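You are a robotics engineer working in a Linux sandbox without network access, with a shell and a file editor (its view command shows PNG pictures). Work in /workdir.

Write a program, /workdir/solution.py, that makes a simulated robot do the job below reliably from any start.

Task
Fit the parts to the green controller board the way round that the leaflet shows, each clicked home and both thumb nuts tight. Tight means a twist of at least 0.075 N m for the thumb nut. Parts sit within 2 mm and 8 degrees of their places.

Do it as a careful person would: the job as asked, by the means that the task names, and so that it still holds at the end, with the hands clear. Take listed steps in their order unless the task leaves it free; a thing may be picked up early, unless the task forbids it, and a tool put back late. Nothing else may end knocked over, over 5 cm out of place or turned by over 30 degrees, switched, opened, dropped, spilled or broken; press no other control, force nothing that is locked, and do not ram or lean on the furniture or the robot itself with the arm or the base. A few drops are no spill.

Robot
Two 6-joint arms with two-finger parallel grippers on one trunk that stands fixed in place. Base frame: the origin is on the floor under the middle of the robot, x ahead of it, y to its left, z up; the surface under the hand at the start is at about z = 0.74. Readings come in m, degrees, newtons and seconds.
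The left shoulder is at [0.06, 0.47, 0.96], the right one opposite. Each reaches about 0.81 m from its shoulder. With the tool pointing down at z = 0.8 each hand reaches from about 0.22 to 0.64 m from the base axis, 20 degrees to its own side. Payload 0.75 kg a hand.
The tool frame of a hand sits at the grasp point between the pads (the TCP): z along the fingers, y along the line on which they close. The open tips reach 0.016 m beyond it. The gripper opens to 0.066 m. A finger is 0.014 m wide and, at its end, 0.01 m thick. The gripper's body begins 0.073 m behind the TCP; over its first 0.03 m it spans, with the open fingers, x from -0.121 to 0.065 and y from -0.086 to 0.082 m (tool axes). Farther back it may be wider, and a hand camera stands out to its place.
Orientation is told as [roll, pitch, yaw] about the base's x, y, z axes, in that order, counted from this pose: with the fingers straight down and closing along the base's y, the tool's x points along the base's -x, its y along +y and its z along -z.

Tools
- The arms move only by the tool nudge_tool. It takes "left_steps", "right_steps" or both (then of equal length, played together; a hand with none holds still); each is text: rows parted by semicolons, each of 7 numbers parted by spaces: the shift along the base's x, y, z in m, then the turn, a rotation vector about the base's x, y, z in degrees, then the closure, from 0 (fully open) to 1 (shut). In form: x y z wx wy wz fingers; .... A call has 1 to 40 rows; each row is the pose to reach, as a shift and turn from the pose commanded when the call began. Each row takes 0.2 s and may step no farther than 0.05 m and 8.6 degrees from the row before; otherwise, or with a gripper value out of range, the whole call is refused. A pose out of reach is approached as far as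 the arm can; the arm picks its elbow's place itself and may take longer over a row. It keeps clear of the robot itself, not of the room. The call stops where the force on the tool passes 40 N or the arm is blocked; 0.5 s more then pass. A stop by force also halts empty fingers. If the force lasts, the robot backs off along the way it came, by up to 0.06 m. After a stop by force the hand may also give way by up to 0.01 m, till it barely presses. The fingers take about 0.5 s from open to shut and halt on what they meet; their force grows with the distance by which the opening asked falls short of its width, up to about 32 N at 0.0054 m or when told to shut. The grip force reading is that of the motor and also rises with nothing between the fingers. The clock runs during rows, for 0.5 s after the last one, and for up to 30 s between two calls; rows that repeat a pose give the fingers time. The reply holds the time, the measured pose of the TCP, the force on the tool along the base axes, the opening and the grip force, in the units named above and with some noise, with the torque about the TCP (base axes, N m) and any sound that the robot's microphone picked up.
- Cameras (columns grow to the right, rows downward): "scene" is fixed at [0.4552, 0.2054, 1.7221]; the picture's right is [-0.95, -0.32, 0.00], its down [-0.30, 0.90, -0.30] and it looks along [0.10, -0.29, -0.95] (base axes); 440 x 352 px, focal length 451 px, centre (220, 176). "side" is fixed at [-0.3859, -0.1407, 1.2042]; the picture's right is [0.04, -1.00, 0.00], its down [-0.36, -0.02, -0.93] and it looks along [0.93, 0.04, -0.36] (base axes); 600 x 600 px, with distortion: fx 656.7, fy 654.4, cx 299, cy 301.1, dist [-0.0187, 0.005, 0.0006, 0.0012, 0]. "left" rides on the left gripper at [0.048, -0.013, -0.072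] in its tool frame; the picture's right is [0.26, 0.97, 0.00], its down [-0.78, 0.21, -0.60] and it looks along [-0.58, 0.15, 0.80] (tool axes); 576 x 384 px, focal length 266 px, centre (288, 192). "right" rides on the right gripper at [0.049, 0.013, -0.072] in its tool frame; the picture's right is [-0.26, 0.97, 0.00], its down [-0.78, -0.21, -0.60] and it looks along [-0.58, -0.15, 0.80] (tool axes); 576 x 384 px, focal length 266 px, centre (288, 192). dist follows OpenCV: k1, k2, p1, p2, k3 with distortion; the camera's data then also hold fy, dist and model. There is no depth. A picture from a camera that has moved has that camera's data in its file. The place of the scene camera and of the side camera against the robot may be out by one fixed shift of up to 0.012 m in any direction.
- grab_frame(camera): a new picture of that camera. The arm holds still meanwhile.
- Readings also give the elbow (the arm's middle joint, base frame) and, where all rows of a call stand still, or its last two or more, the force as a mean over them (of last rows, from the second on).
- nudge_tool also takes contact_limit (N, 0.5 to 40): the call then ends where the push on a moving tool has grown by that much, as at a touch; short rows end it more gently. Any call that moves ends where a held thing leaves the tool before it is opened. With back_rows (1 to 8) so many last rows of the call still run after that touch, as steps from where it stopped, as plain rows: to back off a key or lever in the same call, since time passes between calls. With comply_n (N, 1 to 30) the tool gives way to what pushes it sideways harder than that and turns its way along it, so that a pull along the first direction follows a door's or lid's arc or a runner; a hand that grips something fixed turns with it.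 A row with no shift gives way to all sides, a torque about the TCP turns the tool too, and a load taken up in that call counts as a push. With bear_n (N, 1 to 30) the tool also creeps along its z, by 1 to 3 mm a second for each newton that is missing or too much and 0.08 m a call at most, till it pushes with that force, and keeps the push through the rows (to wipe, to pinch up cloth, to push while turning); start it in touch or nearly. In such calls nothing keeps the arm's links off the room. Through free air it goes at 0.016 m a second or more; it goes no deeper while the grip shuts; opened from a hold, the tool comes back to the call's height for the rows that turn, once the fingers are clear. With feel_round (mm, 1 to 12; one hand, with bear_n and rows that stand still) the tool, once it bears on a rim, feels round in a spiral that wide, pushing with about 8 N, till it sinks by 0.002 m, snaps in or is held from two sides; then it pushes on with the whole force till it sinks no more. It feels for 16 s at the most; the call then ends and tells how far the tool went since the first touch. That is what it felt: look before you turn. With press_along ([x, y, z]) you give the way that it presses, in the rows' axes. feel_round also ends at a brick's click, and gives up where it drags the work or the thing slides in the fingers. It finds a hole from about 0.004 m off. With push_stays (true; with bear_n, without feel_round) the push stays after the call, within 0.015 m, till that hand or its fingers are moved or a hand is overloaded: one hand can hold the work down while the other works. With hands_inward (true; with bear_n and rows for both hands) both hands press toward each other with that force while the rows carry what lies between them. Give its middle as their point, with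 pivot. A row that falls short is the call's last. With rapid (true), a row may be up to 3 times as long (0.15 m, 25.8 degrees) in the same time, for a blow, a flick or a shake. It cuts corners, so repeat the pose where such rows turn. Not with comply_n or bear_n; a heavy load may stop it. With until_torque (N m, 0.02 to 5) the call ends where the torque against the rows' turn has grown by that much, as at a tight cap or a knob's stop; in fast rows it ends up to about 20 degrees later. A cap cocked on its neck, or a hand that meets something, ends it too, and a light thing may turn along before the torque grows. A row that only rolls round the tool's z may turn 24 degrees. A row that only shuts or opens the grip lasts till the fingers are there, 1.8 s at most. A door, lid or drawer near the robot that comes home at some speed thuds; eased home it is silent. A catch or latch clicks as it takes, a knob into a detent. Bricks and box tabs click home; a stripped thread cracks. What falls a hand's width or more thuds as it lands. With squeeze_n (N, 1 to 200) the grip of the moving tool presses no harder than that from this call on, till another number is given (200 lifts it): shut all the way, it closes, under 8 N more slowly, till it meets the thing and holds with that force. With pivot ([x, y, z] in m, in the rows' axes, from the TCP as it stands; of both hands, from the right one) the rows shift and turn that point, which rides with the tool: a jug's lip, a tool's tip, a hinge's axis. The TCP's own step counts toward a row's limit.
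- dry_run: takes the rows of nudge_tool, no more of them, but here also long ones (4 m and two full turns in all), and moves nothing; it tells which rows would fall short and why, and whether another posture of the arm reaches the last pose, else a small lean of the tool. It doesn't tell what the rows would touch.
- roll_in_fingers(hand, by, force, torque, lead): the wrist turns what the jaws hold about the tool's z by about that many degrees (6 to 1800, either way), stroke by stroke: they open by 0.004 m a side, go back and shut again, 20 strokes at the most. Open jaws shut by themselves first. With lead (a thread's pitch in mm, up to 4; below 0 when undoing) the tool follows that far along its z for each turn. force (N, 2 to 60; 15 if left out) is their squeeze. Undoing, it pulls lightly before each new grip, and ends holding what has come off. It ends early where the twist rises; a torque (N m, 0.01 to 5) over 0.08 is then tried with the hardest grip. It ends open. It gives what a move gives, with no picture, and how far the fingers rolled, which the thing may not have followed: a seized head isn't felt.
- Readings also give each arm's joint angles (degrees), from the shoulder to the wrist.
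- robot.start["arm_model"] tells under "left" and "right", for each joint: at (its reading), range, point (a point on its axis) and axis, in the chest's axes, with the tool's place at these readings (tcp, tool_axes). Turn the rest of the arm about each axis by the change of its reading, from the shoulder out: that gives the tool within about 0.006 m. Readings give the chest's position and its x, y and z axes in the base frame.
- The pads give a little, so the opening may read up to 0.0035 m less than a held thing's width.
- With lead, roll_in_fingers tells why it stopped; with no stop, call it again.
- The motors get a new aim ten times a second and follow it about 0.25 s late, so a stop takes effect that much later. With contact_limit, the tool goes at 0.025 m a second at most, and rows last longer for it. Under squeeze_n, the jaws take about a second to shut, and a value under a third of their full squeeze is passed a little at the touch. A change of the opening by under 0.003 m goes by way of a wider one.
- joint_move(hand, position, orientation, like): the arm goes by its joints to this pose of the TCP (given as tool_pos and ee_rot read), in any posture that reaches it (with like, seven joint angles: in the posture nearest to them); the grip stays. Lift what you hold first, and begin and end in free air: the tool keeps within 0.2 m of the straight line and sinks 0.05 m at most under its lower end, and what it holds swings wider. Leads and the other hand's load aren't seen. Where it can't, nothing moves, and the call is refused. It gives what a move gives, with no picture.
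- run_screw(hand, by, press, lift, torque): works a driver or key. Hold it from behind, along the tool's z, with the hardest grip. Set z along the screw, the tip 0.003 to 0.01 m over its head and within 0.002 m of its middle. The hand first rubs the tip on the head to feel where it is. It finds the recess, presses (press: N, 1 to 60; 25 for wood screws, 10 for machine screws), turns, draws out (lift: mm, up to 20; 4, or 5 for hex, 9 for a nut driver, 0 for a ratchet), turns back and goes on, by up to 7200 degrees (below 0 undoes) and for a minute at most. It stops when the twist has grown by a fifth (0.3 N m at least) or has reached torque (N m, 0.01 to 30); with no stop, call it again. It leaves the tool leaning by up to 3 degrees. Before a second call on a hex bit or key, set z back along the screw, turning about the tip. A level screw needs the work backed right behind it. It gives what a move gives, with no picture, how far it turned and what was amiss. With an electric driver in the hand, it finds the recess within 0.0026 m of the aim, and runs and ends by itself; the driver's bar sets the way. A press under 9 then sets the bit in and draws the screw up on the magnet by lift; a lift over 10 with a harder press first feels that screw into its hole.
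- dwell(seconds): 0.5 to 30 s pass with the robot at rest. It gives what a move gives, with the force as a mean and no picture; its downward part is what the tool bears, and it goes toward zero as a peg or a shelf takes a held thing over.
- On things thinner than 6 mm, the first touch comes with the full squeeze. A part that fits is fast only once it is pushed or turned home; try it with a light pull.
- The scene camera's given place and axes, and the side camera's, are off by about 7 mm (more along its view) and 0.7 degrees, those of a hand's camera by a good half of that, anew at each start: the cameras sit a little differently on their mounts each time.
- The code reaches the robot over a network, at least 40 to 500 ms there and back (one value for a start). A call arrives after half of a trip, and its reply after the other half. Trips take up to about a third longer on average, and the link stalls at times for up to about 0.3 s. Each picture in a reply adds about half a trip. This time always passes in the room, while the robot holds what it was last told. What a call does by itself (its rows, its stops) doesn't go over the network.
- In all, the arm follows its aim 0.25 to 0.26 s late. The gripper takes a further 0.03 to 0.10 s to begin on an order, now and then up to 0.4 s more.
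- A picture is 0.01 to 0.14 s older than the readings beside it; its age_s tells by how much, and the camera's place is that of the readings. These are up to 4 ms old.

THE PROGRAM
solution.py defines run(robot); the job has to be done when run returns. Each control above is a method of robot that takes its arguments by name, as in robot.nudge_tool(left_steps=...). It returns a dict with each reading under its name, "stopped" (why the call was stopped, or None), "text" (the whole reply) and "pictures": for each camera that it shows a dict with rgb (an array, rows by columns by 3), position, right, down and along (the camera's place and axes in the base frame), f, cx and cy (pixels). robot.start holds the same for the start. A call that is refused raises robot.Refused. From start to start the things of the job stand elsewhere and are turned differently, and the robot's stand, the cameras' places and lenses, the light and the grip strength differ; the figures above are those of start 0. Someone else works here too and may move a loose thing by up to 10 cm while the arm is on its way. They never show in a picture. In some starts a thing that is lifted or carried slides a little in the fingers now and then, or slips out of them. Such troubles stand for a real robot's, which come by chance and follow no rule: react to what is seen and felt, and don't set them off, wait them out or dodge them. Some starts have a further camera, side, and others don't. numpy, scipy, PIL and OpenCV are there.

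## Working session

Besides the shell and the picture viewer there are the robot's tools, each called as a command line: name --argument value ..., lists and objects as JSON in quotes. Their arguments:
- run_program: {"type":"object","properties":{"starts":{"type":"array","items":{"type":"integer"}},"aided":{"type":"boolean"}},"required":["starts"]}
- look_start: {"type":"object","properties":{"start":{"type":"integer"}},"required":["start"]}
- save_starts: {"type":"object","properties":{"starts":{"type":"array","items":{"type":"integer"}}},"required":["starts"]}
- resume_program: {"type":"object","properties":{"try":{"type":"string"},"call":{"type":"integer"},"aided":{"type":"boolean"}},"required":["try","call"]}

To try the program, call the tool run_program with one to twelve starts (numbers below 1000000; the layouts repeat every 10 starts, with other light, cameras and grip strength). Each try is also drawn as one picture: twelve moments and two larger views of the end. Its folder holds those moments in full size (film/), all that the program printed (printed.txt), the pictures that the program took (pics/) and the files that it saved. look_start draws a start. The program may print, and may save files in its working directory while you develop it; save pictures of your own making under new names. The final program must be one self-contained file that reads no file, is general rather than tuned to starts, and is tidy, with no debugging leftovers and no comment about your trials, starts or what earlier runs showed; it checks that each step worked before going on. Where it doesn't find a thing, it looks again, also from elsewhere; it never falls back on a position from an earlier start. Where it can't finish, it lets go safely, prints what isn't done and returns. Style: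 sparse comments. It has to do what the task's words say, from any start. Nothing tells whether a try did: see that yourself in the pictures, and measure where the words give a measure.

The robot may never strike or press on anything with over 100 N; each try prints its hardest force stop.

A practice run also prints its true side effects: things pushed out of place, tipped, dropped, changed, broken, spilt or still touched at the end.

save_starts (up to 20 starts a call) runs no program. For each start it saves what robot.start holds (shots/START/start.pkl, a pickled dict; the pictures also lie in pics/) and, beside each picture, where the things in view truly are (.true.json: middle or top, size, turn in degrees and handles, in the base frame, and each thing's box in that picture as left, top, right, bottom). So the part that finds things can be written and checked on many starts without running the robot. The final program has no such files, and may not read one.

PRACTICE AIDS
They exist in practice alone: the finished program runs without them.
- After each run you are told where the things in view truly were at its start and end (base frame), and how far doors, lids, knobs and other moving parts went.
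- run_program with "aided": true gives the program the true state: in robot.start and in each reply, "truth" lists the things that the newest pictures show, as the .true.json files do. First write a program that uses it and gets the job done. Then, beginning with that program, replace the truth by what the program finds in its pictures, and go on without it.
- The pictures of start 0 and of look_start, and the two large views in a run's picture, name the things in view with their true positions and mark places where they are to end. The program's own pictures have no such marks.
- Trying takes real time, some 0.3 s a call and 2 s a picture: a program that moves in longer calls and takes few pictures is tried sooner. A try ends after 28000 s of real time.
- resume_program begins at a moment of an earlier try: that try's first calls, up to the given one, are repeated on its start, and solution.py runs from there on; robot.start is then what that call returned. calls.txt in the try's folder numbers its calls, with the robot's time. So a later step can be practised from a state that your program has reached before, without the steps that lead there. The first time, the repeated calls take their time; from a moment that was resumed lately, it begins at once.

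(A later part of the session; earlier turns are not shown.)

```bash
cd /workdir; cat src/survey.py src/plan.py
```

```text
from scene import *

FIELD = level_grid(400, 2)[45:265]
# Inward turns and leans of a hand that looks for the board.
SCANS = [((30, 10), (45, -10), (60, 10)), ((60, -10), (45, 10), (30, -10)), ((35, 30), (55, 30), (75, 10))]


def leaflet_frame(offset, yaw):
    return pose(rz(yaw) @ LEAFLET_LEAN, (0, offset, TABLE - BOARD_TOP))


def find_leaflet(views, board):
    """The leaflet as a box: the leaning plane behind the board on which the pictures agree best."""
    def texture(view):
        logs, clear = np.log(view.image().mean(2) + 10), np.float32(cv2.erode(view.clear, np.ones((9, 9))))
        detail = blur(logs, 1.5) - blur(logs * clear, 7) / (blur(clear, 7) + 1e-6)
        return np.tanh(detail * 5) * clear

    textures = [(inv(board) @ view.camera, texture(view)) for view in views]
    u, v = np.meshgrid(np.arange(-420, 421, 6.0), np.arange(46, 280, 6.0))
    sheet = np.dstack([u, 0 * u, v])

    def agreement(plane):
        points = apply(leaflet_frame(*plane), sheet)
        seen = np.array([sample(image, project(camera, points), cv2.BORDER_CONSTANT) for camera, image in textures])
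        return (seen.sum(0) ** 2 - (seen ** 2).sum(0)).sum() / ((seen ** 2).sum() + 10)

    plane = max(product(range(60, 220, 6), range(-28, 29, 4)), key=agreement)
    for step in (2, 0.7):
        plane = max(plane + step * level_grid(2, 1)[..., :2].reshape(-1, 2) * (1, 0.5), key=agreement)
    frame = board @ leaflet_frame(*plane)
    flats = [laid_flat(view, view.camera, apply(frame, sheet), 2) for view in views]
    green = sum((greenness(rgb) > 0.15) * usable for rgb, usable in flats) / (sum(usable for _, usable in flats) + 0.5)
    printed = u[0, (green > 0.5).sum(0) >= 4]
    if agreement(plane) < 0.3 or len(printed) < 15:
        return None
    first, last = printed[0] - 30, printed[-1] + 30
    return frame, (min(first, last - 440), 0, 0), (max(last, first + 440), 100, 300)


def thingness(view, points):
    """How much each point of the table looks like a small thing, and how well it is seen."""
    rgb, usable = laid_flat(view, view.camera, points, 0.4)
    usable = cv2.erode(usable, np.ones((3, 3)))
    tint, edges = np.dsplit(features(np.float32(rgb)) * usable[..., None], 2)
    plain = cv2.medianBlur(np.uint8(norm(tint, axis=2) * 255 + (1 - usable) * 40), 31) < 60
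    plain = ndimage.minimum_filter(plain, 13)
    colour = norm(blur(tint, 2) - blur(tint, 10), axis=2)
    corners = blur(norm(edges, axis=2), 3.5) - norm(blur(edges, 3.5), axis=2)
    return (0.5 * colour + corners) * plain, blur(usable, 4) ** 3


def best_views(views, point, count):
    def worth(view):
        share = view.shows(project(view.camera, point + level_grid(20, 10))).mean()
        return share ** 3 / max(norm(view.camera[:3, 3] - point), 120)

    views = sorted(views, key=worth, reverse=True)[:count]
    return [view for view in views if worth(view) >= 0.4 * worth(views[0])]


def upright(names):
    return [(name, pose(None, (0, 0, TABLE))) for name in names]


def lying(names):
    return [(name, rest) for name in names for rest in attitudes(SHAPES[name], TABLE) if tilt(rest) > 1]


def identify(point, views, kinds):
    """The part that best explains what the views show at a point, or None. Kinds are names with poses."""
    views = best_views(views, point, 3)
    patches, guesses = [Patch(view, view.camera, point, 75, 1.5) for view in views[:2]], []
    for name, rest in kinds:
        shape = SHAPES[name]
        T = shifted(rest, (point - apply(rest, shape.centre)) * (1, 1, 0))
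        trials = best_turn(shape, T, patches, level_grid(4 + 0.6 * shape.radius, 1.5), (0, 0, 1),
                           turns(shape, T, min(36, 800 / shape.radius)))
        guesses.append((name, max(trials, key=score_of)))
    guesses.sort(key=lambda guess: -guess[1].score)
    patches, found = [Patch(view, view.camera, point, 75, 0.8) for view in views], []
    for name, guess in guesses[:3]:
        shape = SHAPES[name]
        if guess.share > 0.1 and guess.score > 0.5 * guesses[0][1].score:
            for angle in turns(shape, guess.T, 90 if shape.radius < 18 else 180):
                T = turned(guess.T, apply(guess.T, shape.centre), (0, 0, angle))
                found.append(Part(name, *refine(shape, T, patches, level_grid(4, 0.4), steps=(14, 7))))
    best = max(found, key=score_of, default=None)
    return best if best and best.share > 0.38 and best.score > 0.12 * best.shape.radius ** 2 else None


def spot_on_board(name, board, views):
    """The part, in any attitude, if the views show it lying on the board."""
    shape, matches = SHAPES[name], []
    rests = attitudes(shape, BOARD_TOP + 3)
    for point in apply(board, [(x, y, 10) for x in (-74, 0, 74) for y in (-34, 34)]):
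        patches = [Patch(view, view.camera, point, 55 + shape.radius, 1.1) for view in best_views(views, point, 2)]
        matches.append(max(rough_matches(shape, point, patches, rests, 39), key=score_of))
    parts = [identify(apply(match.T, shape.centre), views, [(name, rest) for rest in rests])
             for match in sorted(matches, key=score_of)[-3:]]
    parts = [part for part in parts if part and part.score > 0.25 * shape.radius ** 2
             and (np.abs(apply(inv(board), part.centre)[:2]) < (112, 70)).all()]
    return max(parts, key=score_of, default=None)


class Surveyor(Scene):
    def wake(self):
        """Lift both hands clear of the table."""
        for hand in self.hands * 4:
            if norm((hand.tool - self.perch(hand))[:3, 3]) > 40:
                try:
                    hand.jump(hand.solve(self.perch(hand)))
                except Setback:
                    pass
        for hand in self.hands:
            hand.grip(OPEN)

    def scan(self, hand, turn, lean):
        self.travel(hand, self.perch(hand, turn, 350, lean))
        return hand.look()

    def find_board(self):
        views, unknown = {hand: [] for hand in self.hands}, self.hands
        for ways in SCANS:
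            spots = []
            for hand in self.hands:
                views[hand] += [self.scan(hand, *way) for way in ways]
                spots += [spot_board(view) for view in views[hand][-len(ways):]]
            unknown = [hand for hand in unknown if not find_fingers(hand, views[hand])]
            if unknown and ways is SCANS[0]:
                continue
            for _, board in sorted(spots, key=lambda spot: -spot[0])[:4]:
                hand = min(self.hands, key=lambda hand: norm(board[:3, 3] - SHOULDER[hand.side]))
                try:
                    self.study_board(hand, board, views[hand])
                    self.main, self.helper = hand, self.hands[1 - self.hands.index(hand)]
                    return
                except Setback:
                    self.board, hand.sightings, hand.offsets = None, [], np.zeros(6)
        raise Setback('the board was not found')

    def study_board(self, hand, guess, views):
        """Find the board and the leaflet exactly, and with them the arm's errors."""
        far = self.look_at(hand, guess[:3, 3], 330, floor=HIGH, spins=(0,), leans=(0, -10, 10, 20))
        score, board = spot_board(far) if far else (0, None)
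        if score < 0.5:
            raise Setback('no board is there')
        if board[:2, 1] @ board[:2, 3] < 0:
            board = board @ pose(rz(180))
        self.board, self.leaflet = board, (board @ leaflet_frame(20, 0), (-450, 0, 0), (450, 100, 300))
        view = self.look_at(hand, apply(board, (0, -10, 0)), 215) or far
        score, seen = spot_board(view)
        for turn in (0, 180):
            found = register(view, seen @ pose(rz(turn)), 12)
            if found:
                break
        else:
            raise Setback('the print on the board was not made out')
        hand.sightings = [(view.joints, found[1])]
        self.board = calibrate(hand, seen @ pose(rz(turn)), True)
        self.leaflet = (self.board @ leaflet_frame(55, 0), (-450, 0, 0), (450, 100, 300))
        views = views + [far, view]
        back = heading(self.board[:3, 1])
        for x, y, distance, yaw, lean in ((50, 0, 200, 0, 0), (-30, 0, 220, 10, 10), (70, -20, 150, -60, 0),
                                          (-50, -10, 160, 40, 25), (40, -30, 150, 90, -12), (0, -20, 140, -20, 10)):
            point = apply(self.board, (x, y, 0))
            spin = wrap(heading(hand.outward(point)) - back - yaw)
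            view = self.look_at(hand, point, distance, spins=(spin, spin / 2), leans=(lean, lean + 12, lean + 25))
            found = view and register(view, self.board, 8 if len(hand.sightings) < 3 else 4)
            if found:
                views.append(view)
                hand.sightings.append((view.joints, found[1]))
                self.board = calibrate(hand, self.board, True)
        if len(hand.sightings) < 4:
            raise Setback('the board was seen from too few sides')
        self.leaflet = find_leaflet(views, self.board) or self.leaflet

    def field(self):
        return apply(self.board, FIELD) * (1, 1, 0) + (0, 0, TABLE + 12)

    def observe(self, views, faintest):
        """Bring the list of loose parts up to date with what the views show of the table."""
        names = sorted({step.name for step in STEPS if step not in self.placed})
        points, kinds = self.field(), upright(names) + lying(sorted(self.upset.intersection(names)))
        views = [view.without([BEAM, self.leaflet]) for view in views]
        board = [(self.board, (-118, -76, -22), (118, 76, -19)), (self.board, (-110, -68, -3), (110, 68, 3))]
        board += [part.box for part in self.fitted]
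        marks, covers = np.array([thingness(view.without(board), points) for view in views]).swapaxes(0, 1)
        marks, cover = (marks * covers).sum(0) / (covers.sum(0) + 0.3), covers.sum(0)
        self.seen += cover
        peaks = ndimage.maximum_filter(marks, 13)
        for part in list(self.loose):
            cell = np.unravel_index(norm(points - part.centre, axis=2).argmin(), cover.shape)
            if cover[cell] > 0.9 and peaks[cell] < 0.06:
                self.lose(part)
        spots = (marks == peaks) & (marks > faintest)
        for point in points[spots][np.argsort(-marks[spots])]:
            if not any(part.sure and part.distance(point) < 12 for part in self.loose):
                part = identify(point, views, kinds)
                if part:
                    self.admit(part)

    def admit(self, part):
        """List a part, unless what is listed at its place has fitted the pictures better."""
        if all(part.score > other.score for other in self.loose if part.clashes(other)):
            self.enter(part)

    def enter(self, part):
        self.loose = [other for other in self.loose if not part.clashes(other)] + [part]
        if part.sure:
            self.ground.append(part.centre[:2])

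    def lose(self, part):
        self.loose = [other for other in self.loose if other is not part]
        self.seen = np.minimum(self.seen, norm(self.field() - part.centre, axis=2) / 100 - 1.3)

    def doubt(self, part):
        """Forget a part that a closer look did not bear out, and be wary of finding it there again."""
        self.doubts.append(part)
        self.lose(part)

    def doubted(self, part):
        return sum(other.name == part.name and norm(other.centre - part.centre) < 15 for other in self.doubts)

    def look_round(self, aims, spins=range(-150, 151, 30)):
        views = []
        for point in aims:
            for hand in sorted(self.hands, key=lambda hand: hand is not self.main):
                view = hand.sightings and self.look_at(hand, point, 240, spins=spins)
                if view:
                    views.append(view)
                    break
        return views

    def survey(self):
        aims = [(200, -10), (190, -170), (0, -130), (0, -230), (-190, -170), (-190, -10)]
        self.observe(self.look_round([apply(self.board, (x, y, -10)) for x, y in aims]), 0.2)

    def search_board(self, name):
        """Look whether a part has come to lie on the board."""
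        views = [self.look_at(self.main, apply(self.board, (x, 0, 0)), 170) for x in (-75, 0, 75)]
        part = any(views) and spot_on_board(name, self.board, [view.without(self.things()) for view in views if view])
        if part:
            part.score = np.inf
            self.loose.append(part)

    def seek(self, name):
        """Look over the least known parts of the table until parts of this kind turn up; returns them."""
        points, views = self.field(), []
        x, y = FIELD[..., 0], FIELD[..., 1]
        behind = apply(inv(self.leaflet[0]), points)[..., 1] > -15
        likely = (np.abs(x) < 360) & (y > -280) & (points[..., 0] > 175) & ~(behind & (y > 60))
        likely &= np.maximum(np.abs(x) - 122, np.abs(y) - 80) > 0
        for attempt in range(24):
            parts = [part for part in self.loose if part.name == name and self.doubted(part) <= 1 + attempt // 6]
            if parts:
                return [part for part in parts if part.score >= 0.4 * max(map(score_of, parts))]
            if attempt % 7 == 6:
                self.upset.add(name)
                self.search_board(name)
                continue
            need = blur(np.float32(likely * np.exp(-1.5 * self.seen)), 25)
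            aim = points[np.unravel_index((need * likely).argmax(), need.shape)]
            spins = [(spin + 90 * attempt + 180) % 360 - 180 for spin in (-30, 0, 30)]
            fresh = self.look_round([aim], spins) or self.look_round([aim])
            self.seen = self.seen + 0.7 * (norm(points - aim, axis=2) < 60)
            if fresh:
                views = views[-1:] + fresh
                self.observe(views, 0.08)
        raise Setback('no %s was found' % name)
from survey import *

# For each kind of part: the heights between which it is gripped, how far it goes in,
# and the height and opening at which the fingertips can press it home.
Fit = namedtuple('Fit', 'tips top depth face straddle')
FITS = {'driver': Fit(13.2, 22, 6, 22, 0), 'relay': Fit(15, 26, 7, 31, 0), 'processor': Fit(6.3, 10.9, 6, 11.1, 0),
        'radio': Fit(6.3, 10.1, 6, 10.1, 11), 'display': Fit(4.2, 10.1, 6, 10.1, 27), 'nut': Fit(6.5, 13, 2, 13, 0),
        'wide terminal': Fit(11, 21, 8, 23, 0), 'narrow terminal': Fit(11, 21, 8, 23, 0),
        'fuse': Fit(12.5, 22, 10, 22, 0), 'knob': Fit(5, 15, 12, 17, 0)}
PAD = np.array([(x, 0, 15.6 - up) for up in np.arange(0, 16, 0.5) for x in np.arange(-7, 12, 0.2)
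                if -1.5 - 0.36 * up <= x <= 8.2 + 0.2 * up])
LEANS = (3, *range(-48, 55, 6))
Grasp = namedtuple('Grasp', 'hold width cost')
Choice = namedtuple('Choice', 'cost grasp place')
Plan = namedtuple('Plan', 'cost hand grasp start goal final')
cost_of = attrgetter('cost')


def lean_of(hold):
    """The lean of the tool at which a part that it holds so is upright."""
    return heading((-hold[2, 2], -hold[2, 0]))


def gripped(name):
    """The corners of the solids that lie between the pads."""
    return np.vstack([corners for corners, *_ in SHAPES[name].solids
                      if corners[:, 2].max() > FITS[name].tips and corners[:, 2].min() < FITS[name].top])


def pads_at(yaw, lean, point, span):
    """The tool's pose with its tips at the point's height and the lowest span of its pads centred on it."""
    pad = apply(tool_pose((0, 0, 0), 0, lean), PAD)
    low = pad[:, 2].min()
    return tool_pose(point - rz(yaw) @ (pad[pad[:, 2] < low + span, 0].mean(), 0, low), yaw, lean)


@lru_cache(None)
def grasps(name):
    """Poses of the tool in the part's frame, with the pads flat on two opposite faces."""
    fit, corners, found = FITS[name], gripped(name), []
    middle = (corners.max(0) + corners.min(0))[:2] / 2
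    for yaw, lean in product(range(0, SHAPES[name].period or 1, 90), LEANS):
        by_ends = fit.top < 11 and yaw % 180 > 0
        tips = 4.2 if by_ends else fit.tips  # at a card's ends no socket is in the fingers' way
        if name == 'driver':
            tips += 0.4 + max(0, -lean) / 18  # the tips have to pass over the card
        hold, width = pads_at(yaw, lean, np.r_[middle, tips], fit.top - tips), np.ptp((corners @ rz(yaw))[:, 1])
        if name == 'nut' and 0 <= lean <= 6:
            hold = shifted(hold, 1.3 * hold[:3, 0])  # nearer to the axis about which the wrist rolls
        if width < 50:
            found.append(Grasp(hold, width, (lean / 25) ** 2 + by_ends * (width / 20) ** 2))
    return found


def makeshift_grasps(part):
    """Ways to take a part up by its main solid, however it lies; also askew, for the pads will square it."""
    shape, choices = part.shape, []
    body, corners = apply(part.T, shape.solids[0][0]), apply(part.T, shape.corners)
    middle = body.mean(0)
    tips = max(middle[2] - 5.5, corners[:, 2].min() + 3)
    for turn in range(0, 360, 90 if shape.period else 10):
        axis = part.T[:3, :3] @ rz(turn)[0]
        yaw = heading(axis) - 90
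        length, width, _ = 2 * np.abs((corners - middle) @ rz(yaw)).max(0)
        if abs(axis[2]) > (0.7 if shape.period else 0.1) or width > 52:
            continue
        most = max(heading((width, length)) - 20, 25) if shape.period else 1
        for lean, higher, aside in product(range(-48, 55, 3), (0, 2.5), (0, -7, 7) if length > 35 else (0,)):
            point = np.r_[middle[:2], tips + higher] + rz(yaw)[:, 0] * aside
            grasp = Grasp(inv(part.T) @ pads_at(yaw, lean, point, 8), width, 0)
            cost = (lean / 30) ** 2 + (axis[2] / 0.2) ** 2 + (width / 25) ** 2 + higher / 2 + abs(aside) / 3
            cost += letting_go(shape, grasp).cost
            for skew in range(-45, 46, 5):
                spread = (width + 16 * abs(np.sin(np.radians(skew)))) / np.cos(np.radians(skew))
                if abs(skew) <= most and spread < OPEN - 6 and cost < np.inf:
                    place = shifted(pose(rz(skew)) @ shifted(part.T, -point), point)
                    choices.append(Choice(cost + 8 * (skew / most) ** 2, grasp._replace(width=spread), place))
    return choices


def presses(name):
    fit, shape = FITS[name], SHAPES[name]
    middle = np.array([2 * (name == 'driver'), 0, fit.face])
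    return [Grasp(pads_at(yaw, lean, middle, 0.4), fit.straddle, (lean / 20) ** 2)
            for yaw, lean in product(range(0, shape.period or 1, 180 if fit.straddle else 90), LEANS)]


def letting_go(shape, grasp):
    """A pose in which to let go of a part over a level, as upright and as low as the gripper allows."""
    upright, choices = lean_of(grasp.hold), []
    for lean in np.unique(np.clip(upright, -np.arange(30, 91, 5), np.arange(30, 91, 5))):
        tool = tool_pose((0, 0, 0), heading(grasp.hold[:3, 1]) - 90, lean)
        T = tool @ inv(grasp.hold)
        foot = apply(T, shape.corners)[:, 2].min()
        floor = min(foot, apply(tool, BODY)[:, 2].min() - 7, apply(tool, finger_points(grasp.width))[:, 2].min() - 1.5)
        if foot - floor < 25:
            choices.append(Choice(((upright - lean) / 6) ** 2 + (foot - floor) / 4, grasp,
                                  shifted(T, -np.r_[apply(T, shape.centre)[:2], floor])))
    return min(choices, key=cost_of, default=Choice(np.inf, grasp, pose()))


def strain(hand, T):
    """How awkward it is for the arm to come down on each pose; infinite if it can't."""
    _, _, elbow, _, pitch, roll = hand.solve(T).T
    cost = ((49 - elbow).clip(0) / 9) ** 2 + ((30 - pitch).clip(0) / 10) ** 2 + (roll / 300) ** 2
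    return np.where(hand.reaches(T) & hand.reaches(lifted(T, 35)), cost, np.inf)


class Planner(Surveyor):
    def hindrance(self, gap, T, width):
        """How tight or doubtful it is for the tool to come down on a pose; infinite if it would touch something."""
        fingers = body = np.inf
        for U in (T, lifted(T, 15), lifted(T, 35)):
            fingers = min(fingers, self.room(gap, U, finger_points(min(round(width) + 8, OPEN))))
            body = min(body, self.room(gap, U, BODY))
            if fingers < 1 or body < 4:
                return np.inf
        return (2.5 / fingers) ** 2 + (12 / body) ** 2 + self.wariness(T)

    def choose(self, hand, gap, shape, place, grasp):
        """The cost of a grasp on an upright part at a place, which may count as turned by its symmetry."""
        places = np.array([place @ pose(rz(turn)) for turn in shape.alike])
        costs = strain(hand, places @ grasp.hold) + grasp.cost
        best = Choice(np.inf, grasp, place)
        for i in np.argsort(costs):
            if costs[i] + 0.5 < best.cost:
                cost = costs[i] + self.hindrance(gap, places[i] @ grasp.hold, grasp.width)
                if cost < best.cost and self.allowed(hand, places[i] @ grasp.hold):
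                    best = Choice(cost, grasp, places[i])
        return best

    def fits(self, part, seat):
        """The cost of each grasp at the seat. The flatter the camera sees the part, the less exactly."""
        gap, choices = self.gauge(part), []
        for grasp in grasps(part.name):
            fit, lean = self.choose(self.main, gap, part.shape, seat, grasp), lean_of(grasp.hold)
            more = (lean / 4) ** 4 if part.name == 'nut' else np.tan(np.radians(27 + lean)) ** 2
            choices.append(fit._replace(cost=fit.cost + more))
        return choices

    def picks(self, hand, part):
        """The easiest few ways, unlike each other, for a hand to take up a part that is only to be moved."""
        gap, choices, best = self.gauge(part), makeshift_grasps(part), []
        if not choices:
            return best
        tools = np.array([choice.place @ choice.grasp.hold for choice in choices])
        costs, checked = strain(hand, tools) + [choice.cost for choice in choices], set()
        while len(best) < 8 and costs.min() < (best[0].cost + 8 if best else np.inf):
            i = costs.argmin()
            if i not in checked:
                checked.add(i)
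                costs[i] += self.hindrance(gap, tools[i], choices[i].grasp.width)
                continue
            if self.allowed(hand, tools[i]):
                best.append(choices[i]._replace(cost=costs[i]))
            costs[norm((tools - tools[i])[:, :3, :3], axis=(1, 2)) < 0.3] = np.inf
        return best

    def plan(self, part, seat):
        """The easiest next move of a part: to its seat, or first to a free spot on the table."""
        gap, fits = self.gauge(part), self.fits(part, seat)
        best = Plan(np.inf, self.main, None, None, None, False)
        for fit in sorted(fits, key=cost_of):
            if fit.cost < best.cost and not part.fallen:
                pick = self.choose(self.main, gap, part.shape, part.T, fit.grasp._replace(cost=fit.cost))
                best = min(best, Plan(pick.cost, self.main, fit.grasp, pick.place, fit.place, True), key=cost_of)
        for hand, toll in ((self.main, 5), (self.helper, 9)):
            if min(fits, key=cost_of).cost + toll < best.cost:
                staged = self.staging(part, hand, self.picks(hand, part), fits)
                best = min(best, staged._replace(cost=staged.cost + toll), key=cost_of)
        return best

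    def spots(self, part):
        """Free places that are surely on the table, each with a cost."""
        corners = apply(self.board, [(x, y, 0) for x in (-115, 115) for y in (-75, 75)])[:, :2]
        hull, gap = ConvexHull(np.vstack([corners, *self.ground])).equations, self.gauge(part, table=False)
        for spot in self.field()[::12, ::12][self.seen[::12, ::12] > 0.5] * (1, 1, 0) + (0, 0, TABLE):
            free = gap(spot[None] + (0, 0, 5)) - (2 * part.shape.radius if part.fallen else part.shape.high[1])
            if free > 10 and (hull[:, :2] @ spot[:2] + hull[:, 2]).max() < 0 and spot[0] > BEAM[2][0] + 130:
                yield spot, (30 if part.fallen else 15) / free + norm(spot - part.centre) / 500

    def staging(self, part, hand, picks, fits):
        """The best way for a hand to leave a part on the table, where the main hand can take it up for a fit."""
        best = Plan(np.inf, hand, None, None, None, False)
        picks = [(pick, letting_go(part.shape, pick.grasp)) for pick in picks]
        fits = [(fit, pose(rz(turn)) @ fit.grasp.hold) for fit in sorted(fits, key=cost_of)[:12]
                for turn in range(0, 360, part.shape.period or 45)]
        spots = [(pose(rz(yaw), spot), cost) for spot, cost in self.spots(part) for yaw in range(0, 360, 20)]
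        if not picks or not spots:
            return best
        places, bounds = map(np.array, zip(*spots))
        firsts = np.array([max(pick.cost, end.cost) + strain(hand, places @ end.place @ pick.grasp.hold)
                           for pick, end in picks])
        seconds = np.array([fit.cost + strain(self.main, places @ hold) for fit, hold in fits])
        bounds += firsts.min(0) + seconds.min(0)
        gap, beside = self.gauge(part), self.gauge(part, table=False)
        outline = box_skin(*part.box[1:], 10)
        for i in np.argsort(bounds)[:600]:
            if bounds[i] + 0.7 < best.cost and beside(apply(places[i], outline)) > 12:
                (pick, end), (fit, hold) = picks[firsts[:, i].argmin()], fits[seconds[:, i].argmin()]
                A, B = places[i] @ end.place @ pick.grasp.hold, places[i] @ hold
                cost = bounds[i] + self.hindrance(gap, A, pick.grasp.width) + self.hindrance(gap, B, fit.grasp.width)
                if cost < best.cost and self.allowed(hand, A) and self.allowed(self.main, B):
                    best = Plan(cost, hand, pick.grasp, pick.place, places[i] @ end.place, False)
        return best
```

```bash
cd /workdir; cp -r src tmp/src_ctx11; grep -n "press\|ASTRAY\|placed\|STEP" runs/034_start116/notes.txt | sed -n 1,200p | cut -c1-150 | tail -50; cat tmp/cl.py | head -40; cat rig.py
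```

```text
3:49 STEP 0 driver
23:120 STEP 1 driver
52:199 STEP 2 driver
76:270 STEP 3 relay
92:308 STEP 4 relay
107:343 STEP 5 processor
133:406 STEP 6 radio
151:443   placed 0.61 0.67 [0.6 0.3]
152:451   press 18 [0.2 -0.7 -1.5]
156:456 STEP 7 display
185:551 STEP 8 nut
233:712   placed 1.34 0.73 [-0.5 -0.4]
241:743   placed 1.34 0.75 [-0.3 0.1]
260:821 STEP 9 nut
286:901   placed 1.39 0.75 [0.1 -0.3]
309:985 STEP 10 wide terminal
335:1053   placed 0.94 0.72 [0.6 0.3]
336:1065   press 30 [-0.4 -0.9 -0.8]
337:1067 STEP 11 narrow terminal
364:1152   placed 0.46 0.12 [-7.2 1.3]
365:1152 ASTRAY
385:1671 STEP 12 fuse
400:1718 STEP 13 knob
416:1801 STEP 11 narrow terminal
445:2058 STEP 11 narrow terminal
"""cl.py RUN A B: calls with true-frame tool position"""
import sys; sys.path.insert(0,'/workdir')
from vis import *
L=load(sys.argv[1],False); a,b=int(sys.argv[2]),int(sys.argv[3])
for c in L['calls']:
    if a<=c['n']<=b and c['name']!='dry_run':
        r=c['reply']; side=c['args'].get('hand') or [k for k in c['args'] if k.endswith('steps')][0][:-6]
        turn=Rotation.from_euler('xyz',r[side+'_ee_rot'],degrees=True).as_matrix(); q=inverse(side,pose(turn@DOWN,np.array(r[side+'_tool_pos'])*1000))
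        T=forward(side,q+c['offsets'][side]); rows=c['args'].get(side+'_steps','').split(';')
        print(c['n'],c['tag'][:9],c['name'][:5],len(rows),T[:3,3].round(1),'q',q.round(1),'F',r[side+'_force'],'w',r[side+'_gripper_width'],news(r)[:70])
"""dev harness: records every call and picture"""
import os,sys,pickle,time,traceback; sys.path.insert(0,'/workdir/src')
import numpy as np, cv2
np.set_printoptions(precision=2,suppress=True,linewidth=200)
NAMES={'driver module':'driver','plug-in relay':'relay','processor module':'processor','radio module':'radio','display module':'display','thumb nut':'nut','wide terminal block':'wide terminal','narrow terminal block':'narrow terminal','cartridge fuse':'fuse','push-on knob':'knob'}
class Rec:
    def __init__(s,robot):
        s.robot=robot; s.start=robot.start; s.Refused=robot.Refused; s.calls=[]; s.pics=[]; s.tag=''; s.truth=robot.start.get('truth'); s.hands={}; s.extra={}; s.n=0; s.last=robot.start
    def __getattr__(s,name):
        f=getattr(s.robot,name)
        def g(**k):
            before={h:H.command.copy() for h,H in s.hands.items()}
            r=f(**k); s.n+=1
            if 'truth' in r: s.truth=r['truth']
            if name=='grab_frame':
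                c=k['camera']; p=dict(r['pictures'][c]); H=s.hands.get(c)
                os.makedirs('own',exist_ok=True); p['file']=os.path.abspath('own/%d.png'%s.n); cv2.imwrite(p['file'],p.pop('rgb')); p.update(tag=s.tag,cam=c,n=s.n,truth=r.get('truth'))
                if H: p.update(w=H.width,offsets=H.offsets.copy(),mount_shift=H.mount_shift.copy())
                s.pics.append(p)
            else:
                if name!='dry_run': s.last=r
                s.calls.append(dict(name=name,args=k,tag=s.tag,n=s.n,before=before,offsets={h:H.offsets.copy() for h,H in s.hands.items()},reply={a:b for a,b in r.items() if a not in('pictures','arm_model','truth')}))
            return r
        return g
    def save(s): pickle.dump(dict(log=s.pics,calls=s.calls,extra=s.extra),open('log.pkl','wb'))
def news(reply):
    """the reply's lines that are not plain readings"""
    return ' | '.join(l for l in reply['text'].split('\n') if not l.startswith(('left_','right_','chest','clock','left joints','right joints')))
def load(run,pictures=True):
    L=pickle.load(open(f'/workdir/runs/{run}/log.pkl','rb'))
    for p in L['log']:
        if 'file' in p: p['rgb']=cv2.imread(f'/workdir/runs/{run}/own/%d.png'%p['n']) if pictures else None
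        elif p['rgb'].ndim==1: p['rgb']=cv2.imdecode(p['rgb'],1)
    return L
def fmt(x):
    if isinstance(x,np.ndarray): return '['+' '.join('%.1f'%v for v in x.ravel())+']'
    if isinstance(x,(float,np.floating)): return '%.2f'%x if abs(x)<10 else '%.0f'%x
    return str(x)
def wire(R,*mods):
    f=open('notes.txt','w')
    def note(*a): print(R.n,*map(fmt,a),file=f,flush=True)
    def tag(t): R.tag=t
    for m in mods: m.note=note; m.tag=tag
    return note
def checkpoint(S,R,name):
    hs=[(h,h.robot) for h in S.hands]
    for h,_ in hs: h.robot=None
    keep=[h.reply for h in S.hands]
    for h in S.hands: h.reply={k:v for k,v in h.reply.items() if k!='pictures'}
    pickle.dump((S,R.n),open(f'cp_{name}.pkl','wb'))
    for h,r in hs: h.robot=r
def restore(R,run,name):
    S,n=pickle.load(open(f'/workdir/runs/{run}/cp_{name}.pkl','rb'))
    for h in S.hands: h.robot=R
    R.n=n; R.hands={h.side:h for h in S.hands}; return S
def drive(robot,work,subset=None):
    R=Rec(robot); f=open('notes.txt','w'); box={}
    def note(*a):
        print(R.n,*map(fmt,a),file=f,flush=True)
        if a[0]=='SETBACK' and not isinstance(a[1],work.Setback): print(R.n,'CRASH',traceback.format_exc().replace('\n',' / ')[-700:],file=f,flush=True)
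        S=box['S']
        if a[0]=='STEP':
            R.extra.update(board=S.board,main=S.main.side); checkpoint(S,R,a[1])
    def tag(t): R.tag=t
    work.note=note; work.tag=tag
    init=work.Fitter.__init__
    def made(S,robot): init(S,robot); box['S']=S; R.hands={h.side:h for h in S.hands}
    work.Fitter.__init__=made
    if subset is not None:
        fit=work.Fitter.fit
        work.Fitter.fit=lambda S,step: fit(S,step) if work.STEPS.index(step) in subset else None
    try: work.run(R)
    finally:
        note('END',R.last['clock'],time.process_time()); R.save()
```

```bash
cd /workdir; cat build.py; cat src/match.py src/view.py; cat tmp/solution_dev.py; cat tmp/sum.py
```

```text
"""joins src/*.py into one self-contained program: build.py OUT"""
import ast,re,sys
ORDER='geometry shapes view match board hand scene survey plan work'.split()
parts=[]
for m in ORDER:
    s=open(f'/workdir/src/{m}.py').read()
    s=re.sub(r'^from (%s) import \*\n+'%'|'.join(ORDER),'',s)
    parts.append(s.strip('\n'))
src='\n\n\n'.join(parts)+'\n'
src=re.sub(r'def (note|tag)\(.*\):\n    pass\n\n\n','',src)
lines=src.split('\n'); edits=[]
for node in ast.walk(ast.parse(src)):
    if isinstance(node,ast.Expr) and isinstance(node.value,ast.Call) and getattr(node.value.func,'id','') in('note','tag'):
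        acts=[c for a in node.value.args for c in ast.walk(a) if isinstance(c,ast.Call) and getattr(c.func,'attr','') in('descend','look','grip','line')]
        edits.append((node.lineno-1,node.end_lineno,[' '*node.col_offset+ast.get_source_segment(src,c) for c in acts]))
for a,b,new in sorted(edits,reverse=True): lines[a:b]=new
src='\n'.join(lines)
tree=ast.parse(src)
for h in [n for n in ast.walk(tree) if isinstance(n,ast.ExceptHandler) and n.name]:
    if not any(isinstance(x,ast.Name) and x.id==h.name for b in h.body for x in ast.walk(b)):
        lines[h.lineno-1]=lines[h.lineno-1].replace(' as '+h.name,'')
src='\n'.join(lines); tree=ast.parse(src)
used={n.id for n in ast.walk(tree) if isinstance(n,ast.Name) and isinstance(n.ctx,ast.Load)}|{n.attr for n in ast.walk(tree) if isinstance(n,ast.Attribute) and isinstance(n.ctx,ast.Load)}
for n in ast.walk(tree):
    names=[n.name] if isinstance(n,(ast.FunctionDef,ast.ClassDef)) else [a.asname or a.name for a in n.names] if isinstance(n,(ast.Import,ast.ImportFrom)) else [n.id] if isinstance(n,ast.Name) and isinstance(n.ctx,ast.Store) else [n.attr] if isinstance(n,ast.Attribute) and isinstance(n.ctx,ast.Store) else []
    for x in names:
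        if x not in used and x not in('run','_','__init__'): print('unused',x,n.lineno)
for i,l in enumerate(src.split('\n')):
    if len(l)>120: print('long',i+1,len(l))
open(sys.argv[1],'w').write(src); print(len(src.split('\n')),'lines')
from view import *

OPPONENT = np.array([[0.71, -0.71, 0], [0.41, 0.41, -0.82]], np.float32).T


def features(rgb):
    """Hue and edge direction, which both change little with the light."""
    tint = rgb @ OPPONENT / (rgb.mean(2, keepdims=True) + 0.12)
    logs = np.log(rgb + 0.08)
    gx, gy = (cv2.Sobel(logs, cv2.CV_32F, *order, scale=1 / 8) for order in ((1, 0), (0, 1)))
    xx, yy, xy = ((a * b).sum(2) for a, b in ((gx, gx), (gy, gy), (gx, gy)))
    edges = np.dstack([xx - yy, 2 * xy]) / (xx + yy + 0.008)[..., None]
    return np.dstack([tint * 0.9 / np.sqrt(0.3 + (tint ** 2).sum(2, keepdims=True)), 0.7 * edges])


class Patch:
    """A piece of a picture round a point, as a camera turned towards that point would show it."""

    def __init__(self, view, camera, centre, radius, cell):
        ahead = centre - camera[:3, 3]
        self.distance = norm(ahead)
        right = np.cross(camera[:3, 1], ahead)
        right /= norm(right)
        ahead = ahead / self.distance
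        self.frame = pose(np.array([right, np.cross(ahead, right), ahead]).T, camera[:3, 3])
        self.cell = max(cell, 0.8 * self.distance / FOCAL)
        self.half = int(radius / self.cell) + 3
        self.ticks = np.arange(-self.half, self.half + 1) * self.cell / self.distance
        u, v = np.meshgrid(self.ticks, self.ticks)
        pixels = project(camera, apply(self.frame, np.dstack([u, v, np.ones_like(u)])))
        soft = 0.5 * self.cell * FOCAL / self.distance
        self.rgb = sample(blur(view.image(), soft), pixels) / view.white
        glare = cv2.erode(np.float32(sample(view.rgb, pixels).min(2) > 240), np.ones((4, 4)))
        self.usable = (view.shows(pixels) * (1 - glare))[..., None]
        self.rgb /= np.percentile(self.rgb.mean(2), 60) + 1e-3
        self.features = features(blur(self.rgb, 0.5)) * self.usable

    def draw(self, shape, T):
        """The shape's picture, and the row and column of its corner."""
        place = inv(self.frame) @ T
        corners = apply(place, shape.corners)
        cells = corners[:, 1::-1] / corners[:, 2:] * self.distance / self.cell + self.half
        low, high = np.floor(cells.min(0)).astype(int) - 3, np.ceil(cells.max(0)).astype(int) + 4
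        v, u = ((np.arange(a, b, 0.5, dtype=np.float32) - 0.25 - self.half) * self.cell / self.distance
                for a, b in zip(low, high))
        return blur(cv2.resize(shape.draw(place, u, v), None, fx=0.5, fy=0.5, interpolation=cv2.INTER_AREA), 0.75), low

    def scores(self, shape, T, reach):
        """For each shift of up to reach cells: the match, the edges found and the edges expected."""
        picture, corner = self.draw(shape, T)
        wanted = features(picture)
        size = (wanted.shape[1] + 2 * reach, wanted.shape[0] + 2 * reach)
        shift = np.float32([[1, 0, reach - corner[1]], [0, 1, reach - corner[0]]])
        seen = np.vstack([cv2.warpAffine(image, shift, size, flags=cv2.INTER_NEAREST).reshape(*size[::-1], -1).T
                          for image in (self.features, self.usable)])
        tint, edges = np.split(wanted.T, 2)
        padded = [fft.next_fast_len(length, True) for length in size]
        a, b = fft.rfft2(seen, padded), fft.rfft2([*tint, *edges, (tint ** 2).sum(0), (edges ** 2).sum(0)], padded).conj()
        found, expected = (a[2:4] * b[2:4]).sum(0), a[4] * b[5]
        match = 2 * ((a[:2] * b[:2]).sum(0) + found) - 0.6 * (a[4] * b[4] + expected)
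        return fft.irfft2([match, found, expected], padded).T[:2 * reach + 1, :2 * reach + 1] * self.cell ** 2

    def cells(self, points):
        p = apply(inv(self.frame), points)
        return p[..., :2] / p[..., 2:] * self.distance / self.cell


Match = namedtuple('Match', 'T score share')
score_of = attrgetter('score')


def level_grid(reach, step):
    ticks = np.arange(-reach, reach + step / 2, step)
    x, y = np.meshgrid(ticks, ticks)
    return np.dstack([x, y, 0 * x])


def turned(T, centre, turn):
    return pose(None, centre) @ pose(rotation(turn)) @ pose(None, -centre) @ T


def best_shift(shape, T, patches, shifts):
    total, centre = 0, apply(T, shape.centre)
    for patch in patches:
        moves = patch.cells(centre + shifts) - patch.cells(centre)
        reach = int(np.abs(moves).max()) + 3
        total += cv2.remap(patch.scores(shape, T, reach), (moves + reach).astype(np.float32), None, cv2.INTER_CUBIC)
    best = np.unravel_index(total[..., 0].argmax(), total.shape[:2])
    score, found, expected = total[best] / len(patches)
    return Match(shifted(T, shifts[best]), score, found / (expected + 8))


def best_turn(shape, T, patches, shifts, axis, angles):
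    centre = apply(T, shape.centre)
    return [best_shift(shape, turned(T, centre, np.multiply(axis, angle)), patches, shifts) for angle in angles]


def refine(shape, T, patches, shifts, axis=(0, 0, 1), steps=(8, 4)):
    for step in steps if shape.period or tilt(T) > 1 else ():
        a, b, c = best_turn(shape, T, patches, shifts, axis, (-step, 0, step))
        turn = step * np.clip((c.score - a.score) / max(2 * (2 * b.score - a.score - c.score), 1e-6), -1.2, 1.2)
        T = best_turn(shape, b.T, patches, shifts, axis, [turn])[0].T
    return best_shift(shape, T, patches, shifts)


def close_ups(shape, T, views, reach=4, cells=45):
    return [Patch(view, view.camera, apply(T, shape.centre), shape.radius + reach, shape.radius / cells)
            for view in views]


def turns(shape, T, step):
    return np.arange(0, (shape.period or 1) if tilt(T) < 1 else 360, step)


def search(shape, T, views, reach):
    """The best matches of the shape on its level near T, in any heading."""
    angles = turns(shape, T, 12)
    trials = best_turn(shape, T, close_ups(shape, T, views, reach, 22), level_grid(reach, shape.radius / 22),
                       (0, 0, 1), angles)
    scores = np.array([trial.score for trial in trials])
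    peaks = [i for i in np.argsort(-scores) if scores[i] >= max(np.roll(scores, 1)[i], np.roll(scores, -1)[i])]
    patches = close_ups(shape, trials[peaks[0]].T, views)
    return sorted((refine(shape, trials[i].T, patches, level_grid(2.5, 0.1)) for i in peaks[:3]),
                  key=score_of, reverse=True)


def resting(shape, T, level):
    return lifted(T, level - apply(T, shape.corners)[:, 2].min())


def attitudes(shape, level, slanting=False):
    """The shape's poses on a level with each of its sides up, or with each edge and corner too."""
    ups = [up for up in product((-1, 0, 1), repeat=3) if 0 < norm(up) < (2 if slanting else 1.1)]
    return [resting(shape, pose(ry(-np.degrees(np.arccos(z / norm((x, y, z))))) @ rz(-heading((x, y)))), level)
            for x, y, z in ups if shape.period or x >= 0 == y]


def rough_matches(shape, point, patches, rests, reach):
    """For each pose of rest, the best match in any heading within reach of a point."""
    starts = [shifted(rest, (point - apply(rest, shape.centre)) * (1, 1, 0)) for rest in rests]
    return [max(best_turn(shape, T, patches, level_grid(reach, patches[0].cell), (0, 0, 1),
                          turns(shape, T, min(30, 700 / shape.radius))), key=score_of) for T in starts]


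def settle(shape, T, patches, step, floor):
    """Refine a pose about all axes and in its height over a floor."""
    for axis in np.eye(3):
        T = refine(shape, T, patches, level_grid(3, 0.25), axis, (step,)).T
    T = best_shift(shape, T, patches, level_grid(5, 0.25)[..., [0, 2, 1]]).T
    return best_shift(shape, max(T, resting(shape, T, floor), key=lambda T: T[2, 3]), patches, level_grid(3, 0.1))


def search_fallen(shape, T, views, floor):
    """The best match of the shape near T in any attitude."""
    centre = apply(T, shape.centre)
    rests = [lifted(rest, centre[2] - apply(rest, shape.centre)[2]) for rest in attitudes(shape, 0, True)]
    matches = rough_matches(shape, centre, close_ups(shape, T, views, 14, 16), rests, 14)
    for count, step, cells in ((10, 22, 22), (5, 12, 30), (2, 6, 45)):
        poses = [match.T for match in sorted(matches, key=score_of, reverse=True)[:count]]
        if count == 2:
            poses += [poses[0] @ turned(pose(), shape.solids[0][0].mean(0), 180 * axis) for axis in np.eye(3)]
        patches = close_ups(shape, poses[0], views, 8, cells)
        matches = [settle(shape, U, patches, step, floor) for U in poses]
    return max(matches, key=score_of)
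from shapes import *

FOCAL, MIDDLE, SIZE = 266.5, np.array([287.5, 191.5]), (576, 384)
MOUNT = {'left': twist([48.3, -12.75, -72.8, -31.18, -23.97, 72.42]),
         'right': twist([48.3, 12.75, -72.8, -25.72, -33.35, 100.78])}


def project(camera, points):
    p = apply(inv(camera), points)
    return p[..., :2] / np.maximum(p[..., 2:], 1e-3) * FOCAL + MIDDLE


def rays(camera, pixels):
    flat = (np.asarray(pixels, float) - MIDDLE) / FOCAL
    return flat @ camera[:3, :2].T + camera[:3, 2]


def on_level(camera, pixels, z):
    d = rays(camera, pixels)
    return camera[:3, 3] + d * (z - camera[2, 3]) / d[..., 2:]


def sample(image, pixels, border=cv2.BORDER_REPLICATE):
    grid = np.clip(pixels, -1e4, 1e4).astype(np.float32)
    if grid.ndim == 2:
        return sample(image, grid[None], border)[0]
    return cv2.remap(image, grid, None, cv2.INTER_LINEAR, borderMode=border)


def blur(image, sigma):
    return cv2.GaussianBlur(image, (0, 0), sigma)


def across(runs):
    return runs[..., ::-1] * (1, -1) / (norm(runs, axis=-1, keepdims=True) + 1e-9)


def white_of(rgb):
    """The commonest of the pale tints in a picture."""
    pixels = cv2.resize(rgb, None, fx=0.125, fy=0.125, interpolation=cv2.INTER_AREA).reshape(-1, 3) + 1.0
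    tints = pixels / pixels.mean(1, keepdims=True)
    weights = np.minimum(pixels.mean(1), 80) ** 2 * (pixels.max(1) < 250) + 1e-6
    white = np.ones(3)
    for spread in (0.25, 0.15, 0.1, 0.07, 0.05):
        white = np.average(tints, 0, weights * np.exp(-0.5 * (norm(tints - white, axis=1) / spread) ** 2) + 1e-30)
    return white.astype(np.float32)


class View:
    """A hand camera's picture, with the joint readings at the time."""

    def __init__(self, hand, picture, width):
        self.hand, self.width, self.rgb = hand, width, picture['rgb']
        axes = np.array([picture['right'], picture['down'], picture['along']]).T
        camera = pose(Rotation.from_matrix(axes).as_matrix(), np.array(picture['position']) * 1000)
        self.joints = inverse(hand.side, camera @ inv(MOUNT[hand.side]))
        self.white = white_of(self.rgb)
        self.clear = np.ones(self.rgb.shape[:2], np.uint8)
        for sign in (1, -1):
            corners = project(hand.mount, finger(sign, width, 70)[0])
            cv2.fillConvexPoly(self.clear, cv2.convexHull(corners.astype(np.int32)), 0)
        self.clear = cv2.erode(self.clear, np.ones((7, 7)))

    @property
    def tool(self):
        return forward(self.hand.side, self.joints + self.hand.offsets)

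    @property
    def camera(self):
        return self.tool @ self.hand.mount

    def image(self):
        return self.rgb.astype(np.float32)

    def without(self, boxes):
        """A copy in which these boxes, like the fingers, count as hiding the scene."""
        view = copy(self)
        view.clear = self.clear.copy()
        for T, low, high in boxes:
            points = apply(inv(self.camera) @ T, box_skin(low, high, 50))
            points = points[points[:, 2] > 15]
            if len(points):
                cv2.fillConvexPoly(view.clear, cv2.convexHull(project(pose(), points).astype(np.int32)), 0)
        return view

    def shows(self, pixels):
        return sample(self.clear, pixels, cv2.BORDER_CONSTANT).astype(np.float32)
import sys,os; sys.path.insert(0,'/workdir')
from rig import *
import work
def run(robot): drive(robot,work)
"""compact per-run summary"""
import sys,glob
for d in sorted(glob.glob(f'/workdir/runs/{sys.argv[1]}*')):
    out=[]; side='?'
    for l in open(d+'/notes.txt'):
        w=l.split()
        if len(w)<2: continue
        if w[1]=='STEP': out.append('|'+w[2])
        elif w[1]=='plan' and 'False' in w: out.append('stage'+'H'*(side not in w))
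        elif w[1] in('left','right') and not out: side=w[1]
        elif w[1]=='SETBACK': out.append('!%s(%s)'%(w[0],' '.join(w[2:]).replace('the ','').replace('is not where it was','gone')[:60]))
        elif w[1] in('MISS','WIDTH','NOT','LOST','ASTRAY','CRASH'): out.append(w[1]+w[0])
        elif w[1]=='SLID': out.append('s%.1f'%float(w[2]))
        elif w[1]=='press': out.append('press')
        elif w[1]=='centre': out.append('c')
        elif w[1]=='END': out.append('END %s calls %ss cpu %s'%(w[0],w[2],w[3]))
    print(d.split('/')[-1],side,' '.join(out))
```

```bash
cd /workdir; sed -n 205,260p runs/034_start116/notes.txt | cut -c1-130; sed -n 335,366p runs/034_start116/notes.txt | cut -c1-130
```

```text
628 LOST
646 inspect nut 233 0.61 [9.8 -0.9 0.0] 0.00 [561.2 -174.9 785.4]
646 plan nut right False 9.56 6.00 [561.2 -174.9 785.4]
650   sight 268 0.76 [0.2 0.2 0.0]
654   down [-0.3 0.2 0.8] 40
655   sight 248 0.71 [-0.2 0.0 0.0]
656   width -1.04 40 0.00
657   hand 182 0.59 0.10
660   hand 134 0.26 1.70
660 SLID 3.10
664   set down [0.1 -0.1 -1.3]
680 inspect nut 161 0.55 [1.6 3.2 -0.0] 0.00 [360.5 -279.4 746.6]
680 plan nut right True 1.04 3.00 [360.5 -279.4 746.6]
683   sight 261 0.67 [-0.2 0.0 0.0]
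687   down [0.5 0.2 0.2] -0.24
688   sight 252 0.55 [-0.2 0.0 0.0]
689   width -0.80 -0.07 40
690   hand 199 0.47 -0.00
693   hand 201 0.51 -0.10
693   board 26 [-0.0 0.1 0.1 -0.1 -0.1 -0.0]
697   over [-0.4 -0.2 -0.9] (0, 0)
698     in [0.3 0.2 0.7] 6.80
699     0 [0.3 0.2 0.6] 5.80 False
700     5 [0.3 0.2 0.6] 7.20 False
701     5 [0.4 0.3 0.3] 11 False
704     pull -0.50 -7.10
705     pull -0.50 -11
706     pull -0.10 -14
712   placed 1.34 0.73 [-0.5 -0.4]
712   strokes 0.00 [30.1 59.3 42.9 1.0 77.9 -0.4] -150 150
726   centre [-0.1 0.1 -0.5]
728    grip 16 [0.1 0.0 0.1]
730       300 False 150 -0.01
734    grip 16 [-0.2 -0.1 -1.0]
736       600 False 150 0.07
740 SETBACK the arm stopped short: stopped in row 2 (right hand): the force on the tool passed its limit at 47 N (the readings are
743   placed 1.34 0.75 [-0.3 0.1]
743   strokes 0.00 [30.1 59.3 42.9 1.0 77.9 -0.4] -150 150
757   centre [0.1 -0.3 0.4]
759    grip 16 [0.1 0.0 0.7]
761       900 False 150 0.04
769   centre [0.4 -0.0 0.8]
771    grip 16 [0.3 -0.1 2.3]
773       1200 False 150 0.02
777    grip 16 [-0.7 -0.2 -0.8]
779       1500 False 150 0.04
783    grip 16 [-0.4 -0.3 -1.1]
785       1800 False 150 0.01
793   centre [0.1 -0.3 -0.5]
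795    grip 16 [-0.1 0.0 1.1]
797       2100 False 150 0.11
801    grip 16 [-1.1 0.0 -1.4]
804       2150 True -100 0.01
816   centre [-0.5 0.4 -0.3]
818    grip 16 [-0.2 -0.3 0.6]
821 STEP 9 nut
1053   placed 0.94 0.72 [0.6 0.3]
1065   press 30 [-0.4 -0.9 -0.8]
1067 STEP 11 narrow terminal
1071 inspect narrow terminal 183 0.65 [-0.1 -0.1 0.9] 0.00 [461.4 35.1 751.5]
1071 plan narrow terminal right False 7.50 21 [461.4 35.1 751.5]
1076   sight 182 0.59 [-0.1 0.2 -0.4]
1085   down [0.4 0.1 1.5] -0.21
1086   sight 181 0.51 [0.2 0.1 -1.8]
1087   width -0.60 0.01 2.19
1088   hand 112 0.40 -0.10
1091   hand 86 0.41 -0.20
1095   set down [0.1 1.3 0.4]
1103 inspect narrow terminal 78 0.43 [-0.1 1.5 3.2] 0.00 [425.3 -12.3 751.5]
1103 plan narrow terminal right True 1.30 -18 [425.3 -12.3 751.5]
1108   sight 128 0.64 [0.3 -0.6 -3.3]
1122   down [1.4 1.6 1.7] -0.34
1123   sight 122 0.58 [-0.1 0.2 -0.1]
1124   width -1.15 -0.37 3.44
1125   hand 74 0.55 1.80
1129   hand 66 0.54 -0.10
1129   board None [0.0 0.0 0.0 0.0 0.0 0.0]
1138   over [-0.1 -0.4 -0.2] (0, 0)
1139     in [0.0 -0.2 5.7] 4.30
1140     0 [0.2 0.3 0.7] 6.30 False
1141     5 [0.2 0.8 -0.3] 7.90 False
1142     5 [0.4 0.8 -0.4] 12 False
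1143     5 [0.3 0.9 -0.4] 16 False
1144     5 [0.6 0.8 -0.5] 17 False
1145     5 [0.6 1.0 -0.7] 23 False
1152   placed 0.46 0.12 [-7.2 1.3]
1152 ASTRAY
1164 inspect narrow terminal 247 0.17 [-11.7 -0.6 -18.7] 60 [588.4 -82.1 773.0]
```

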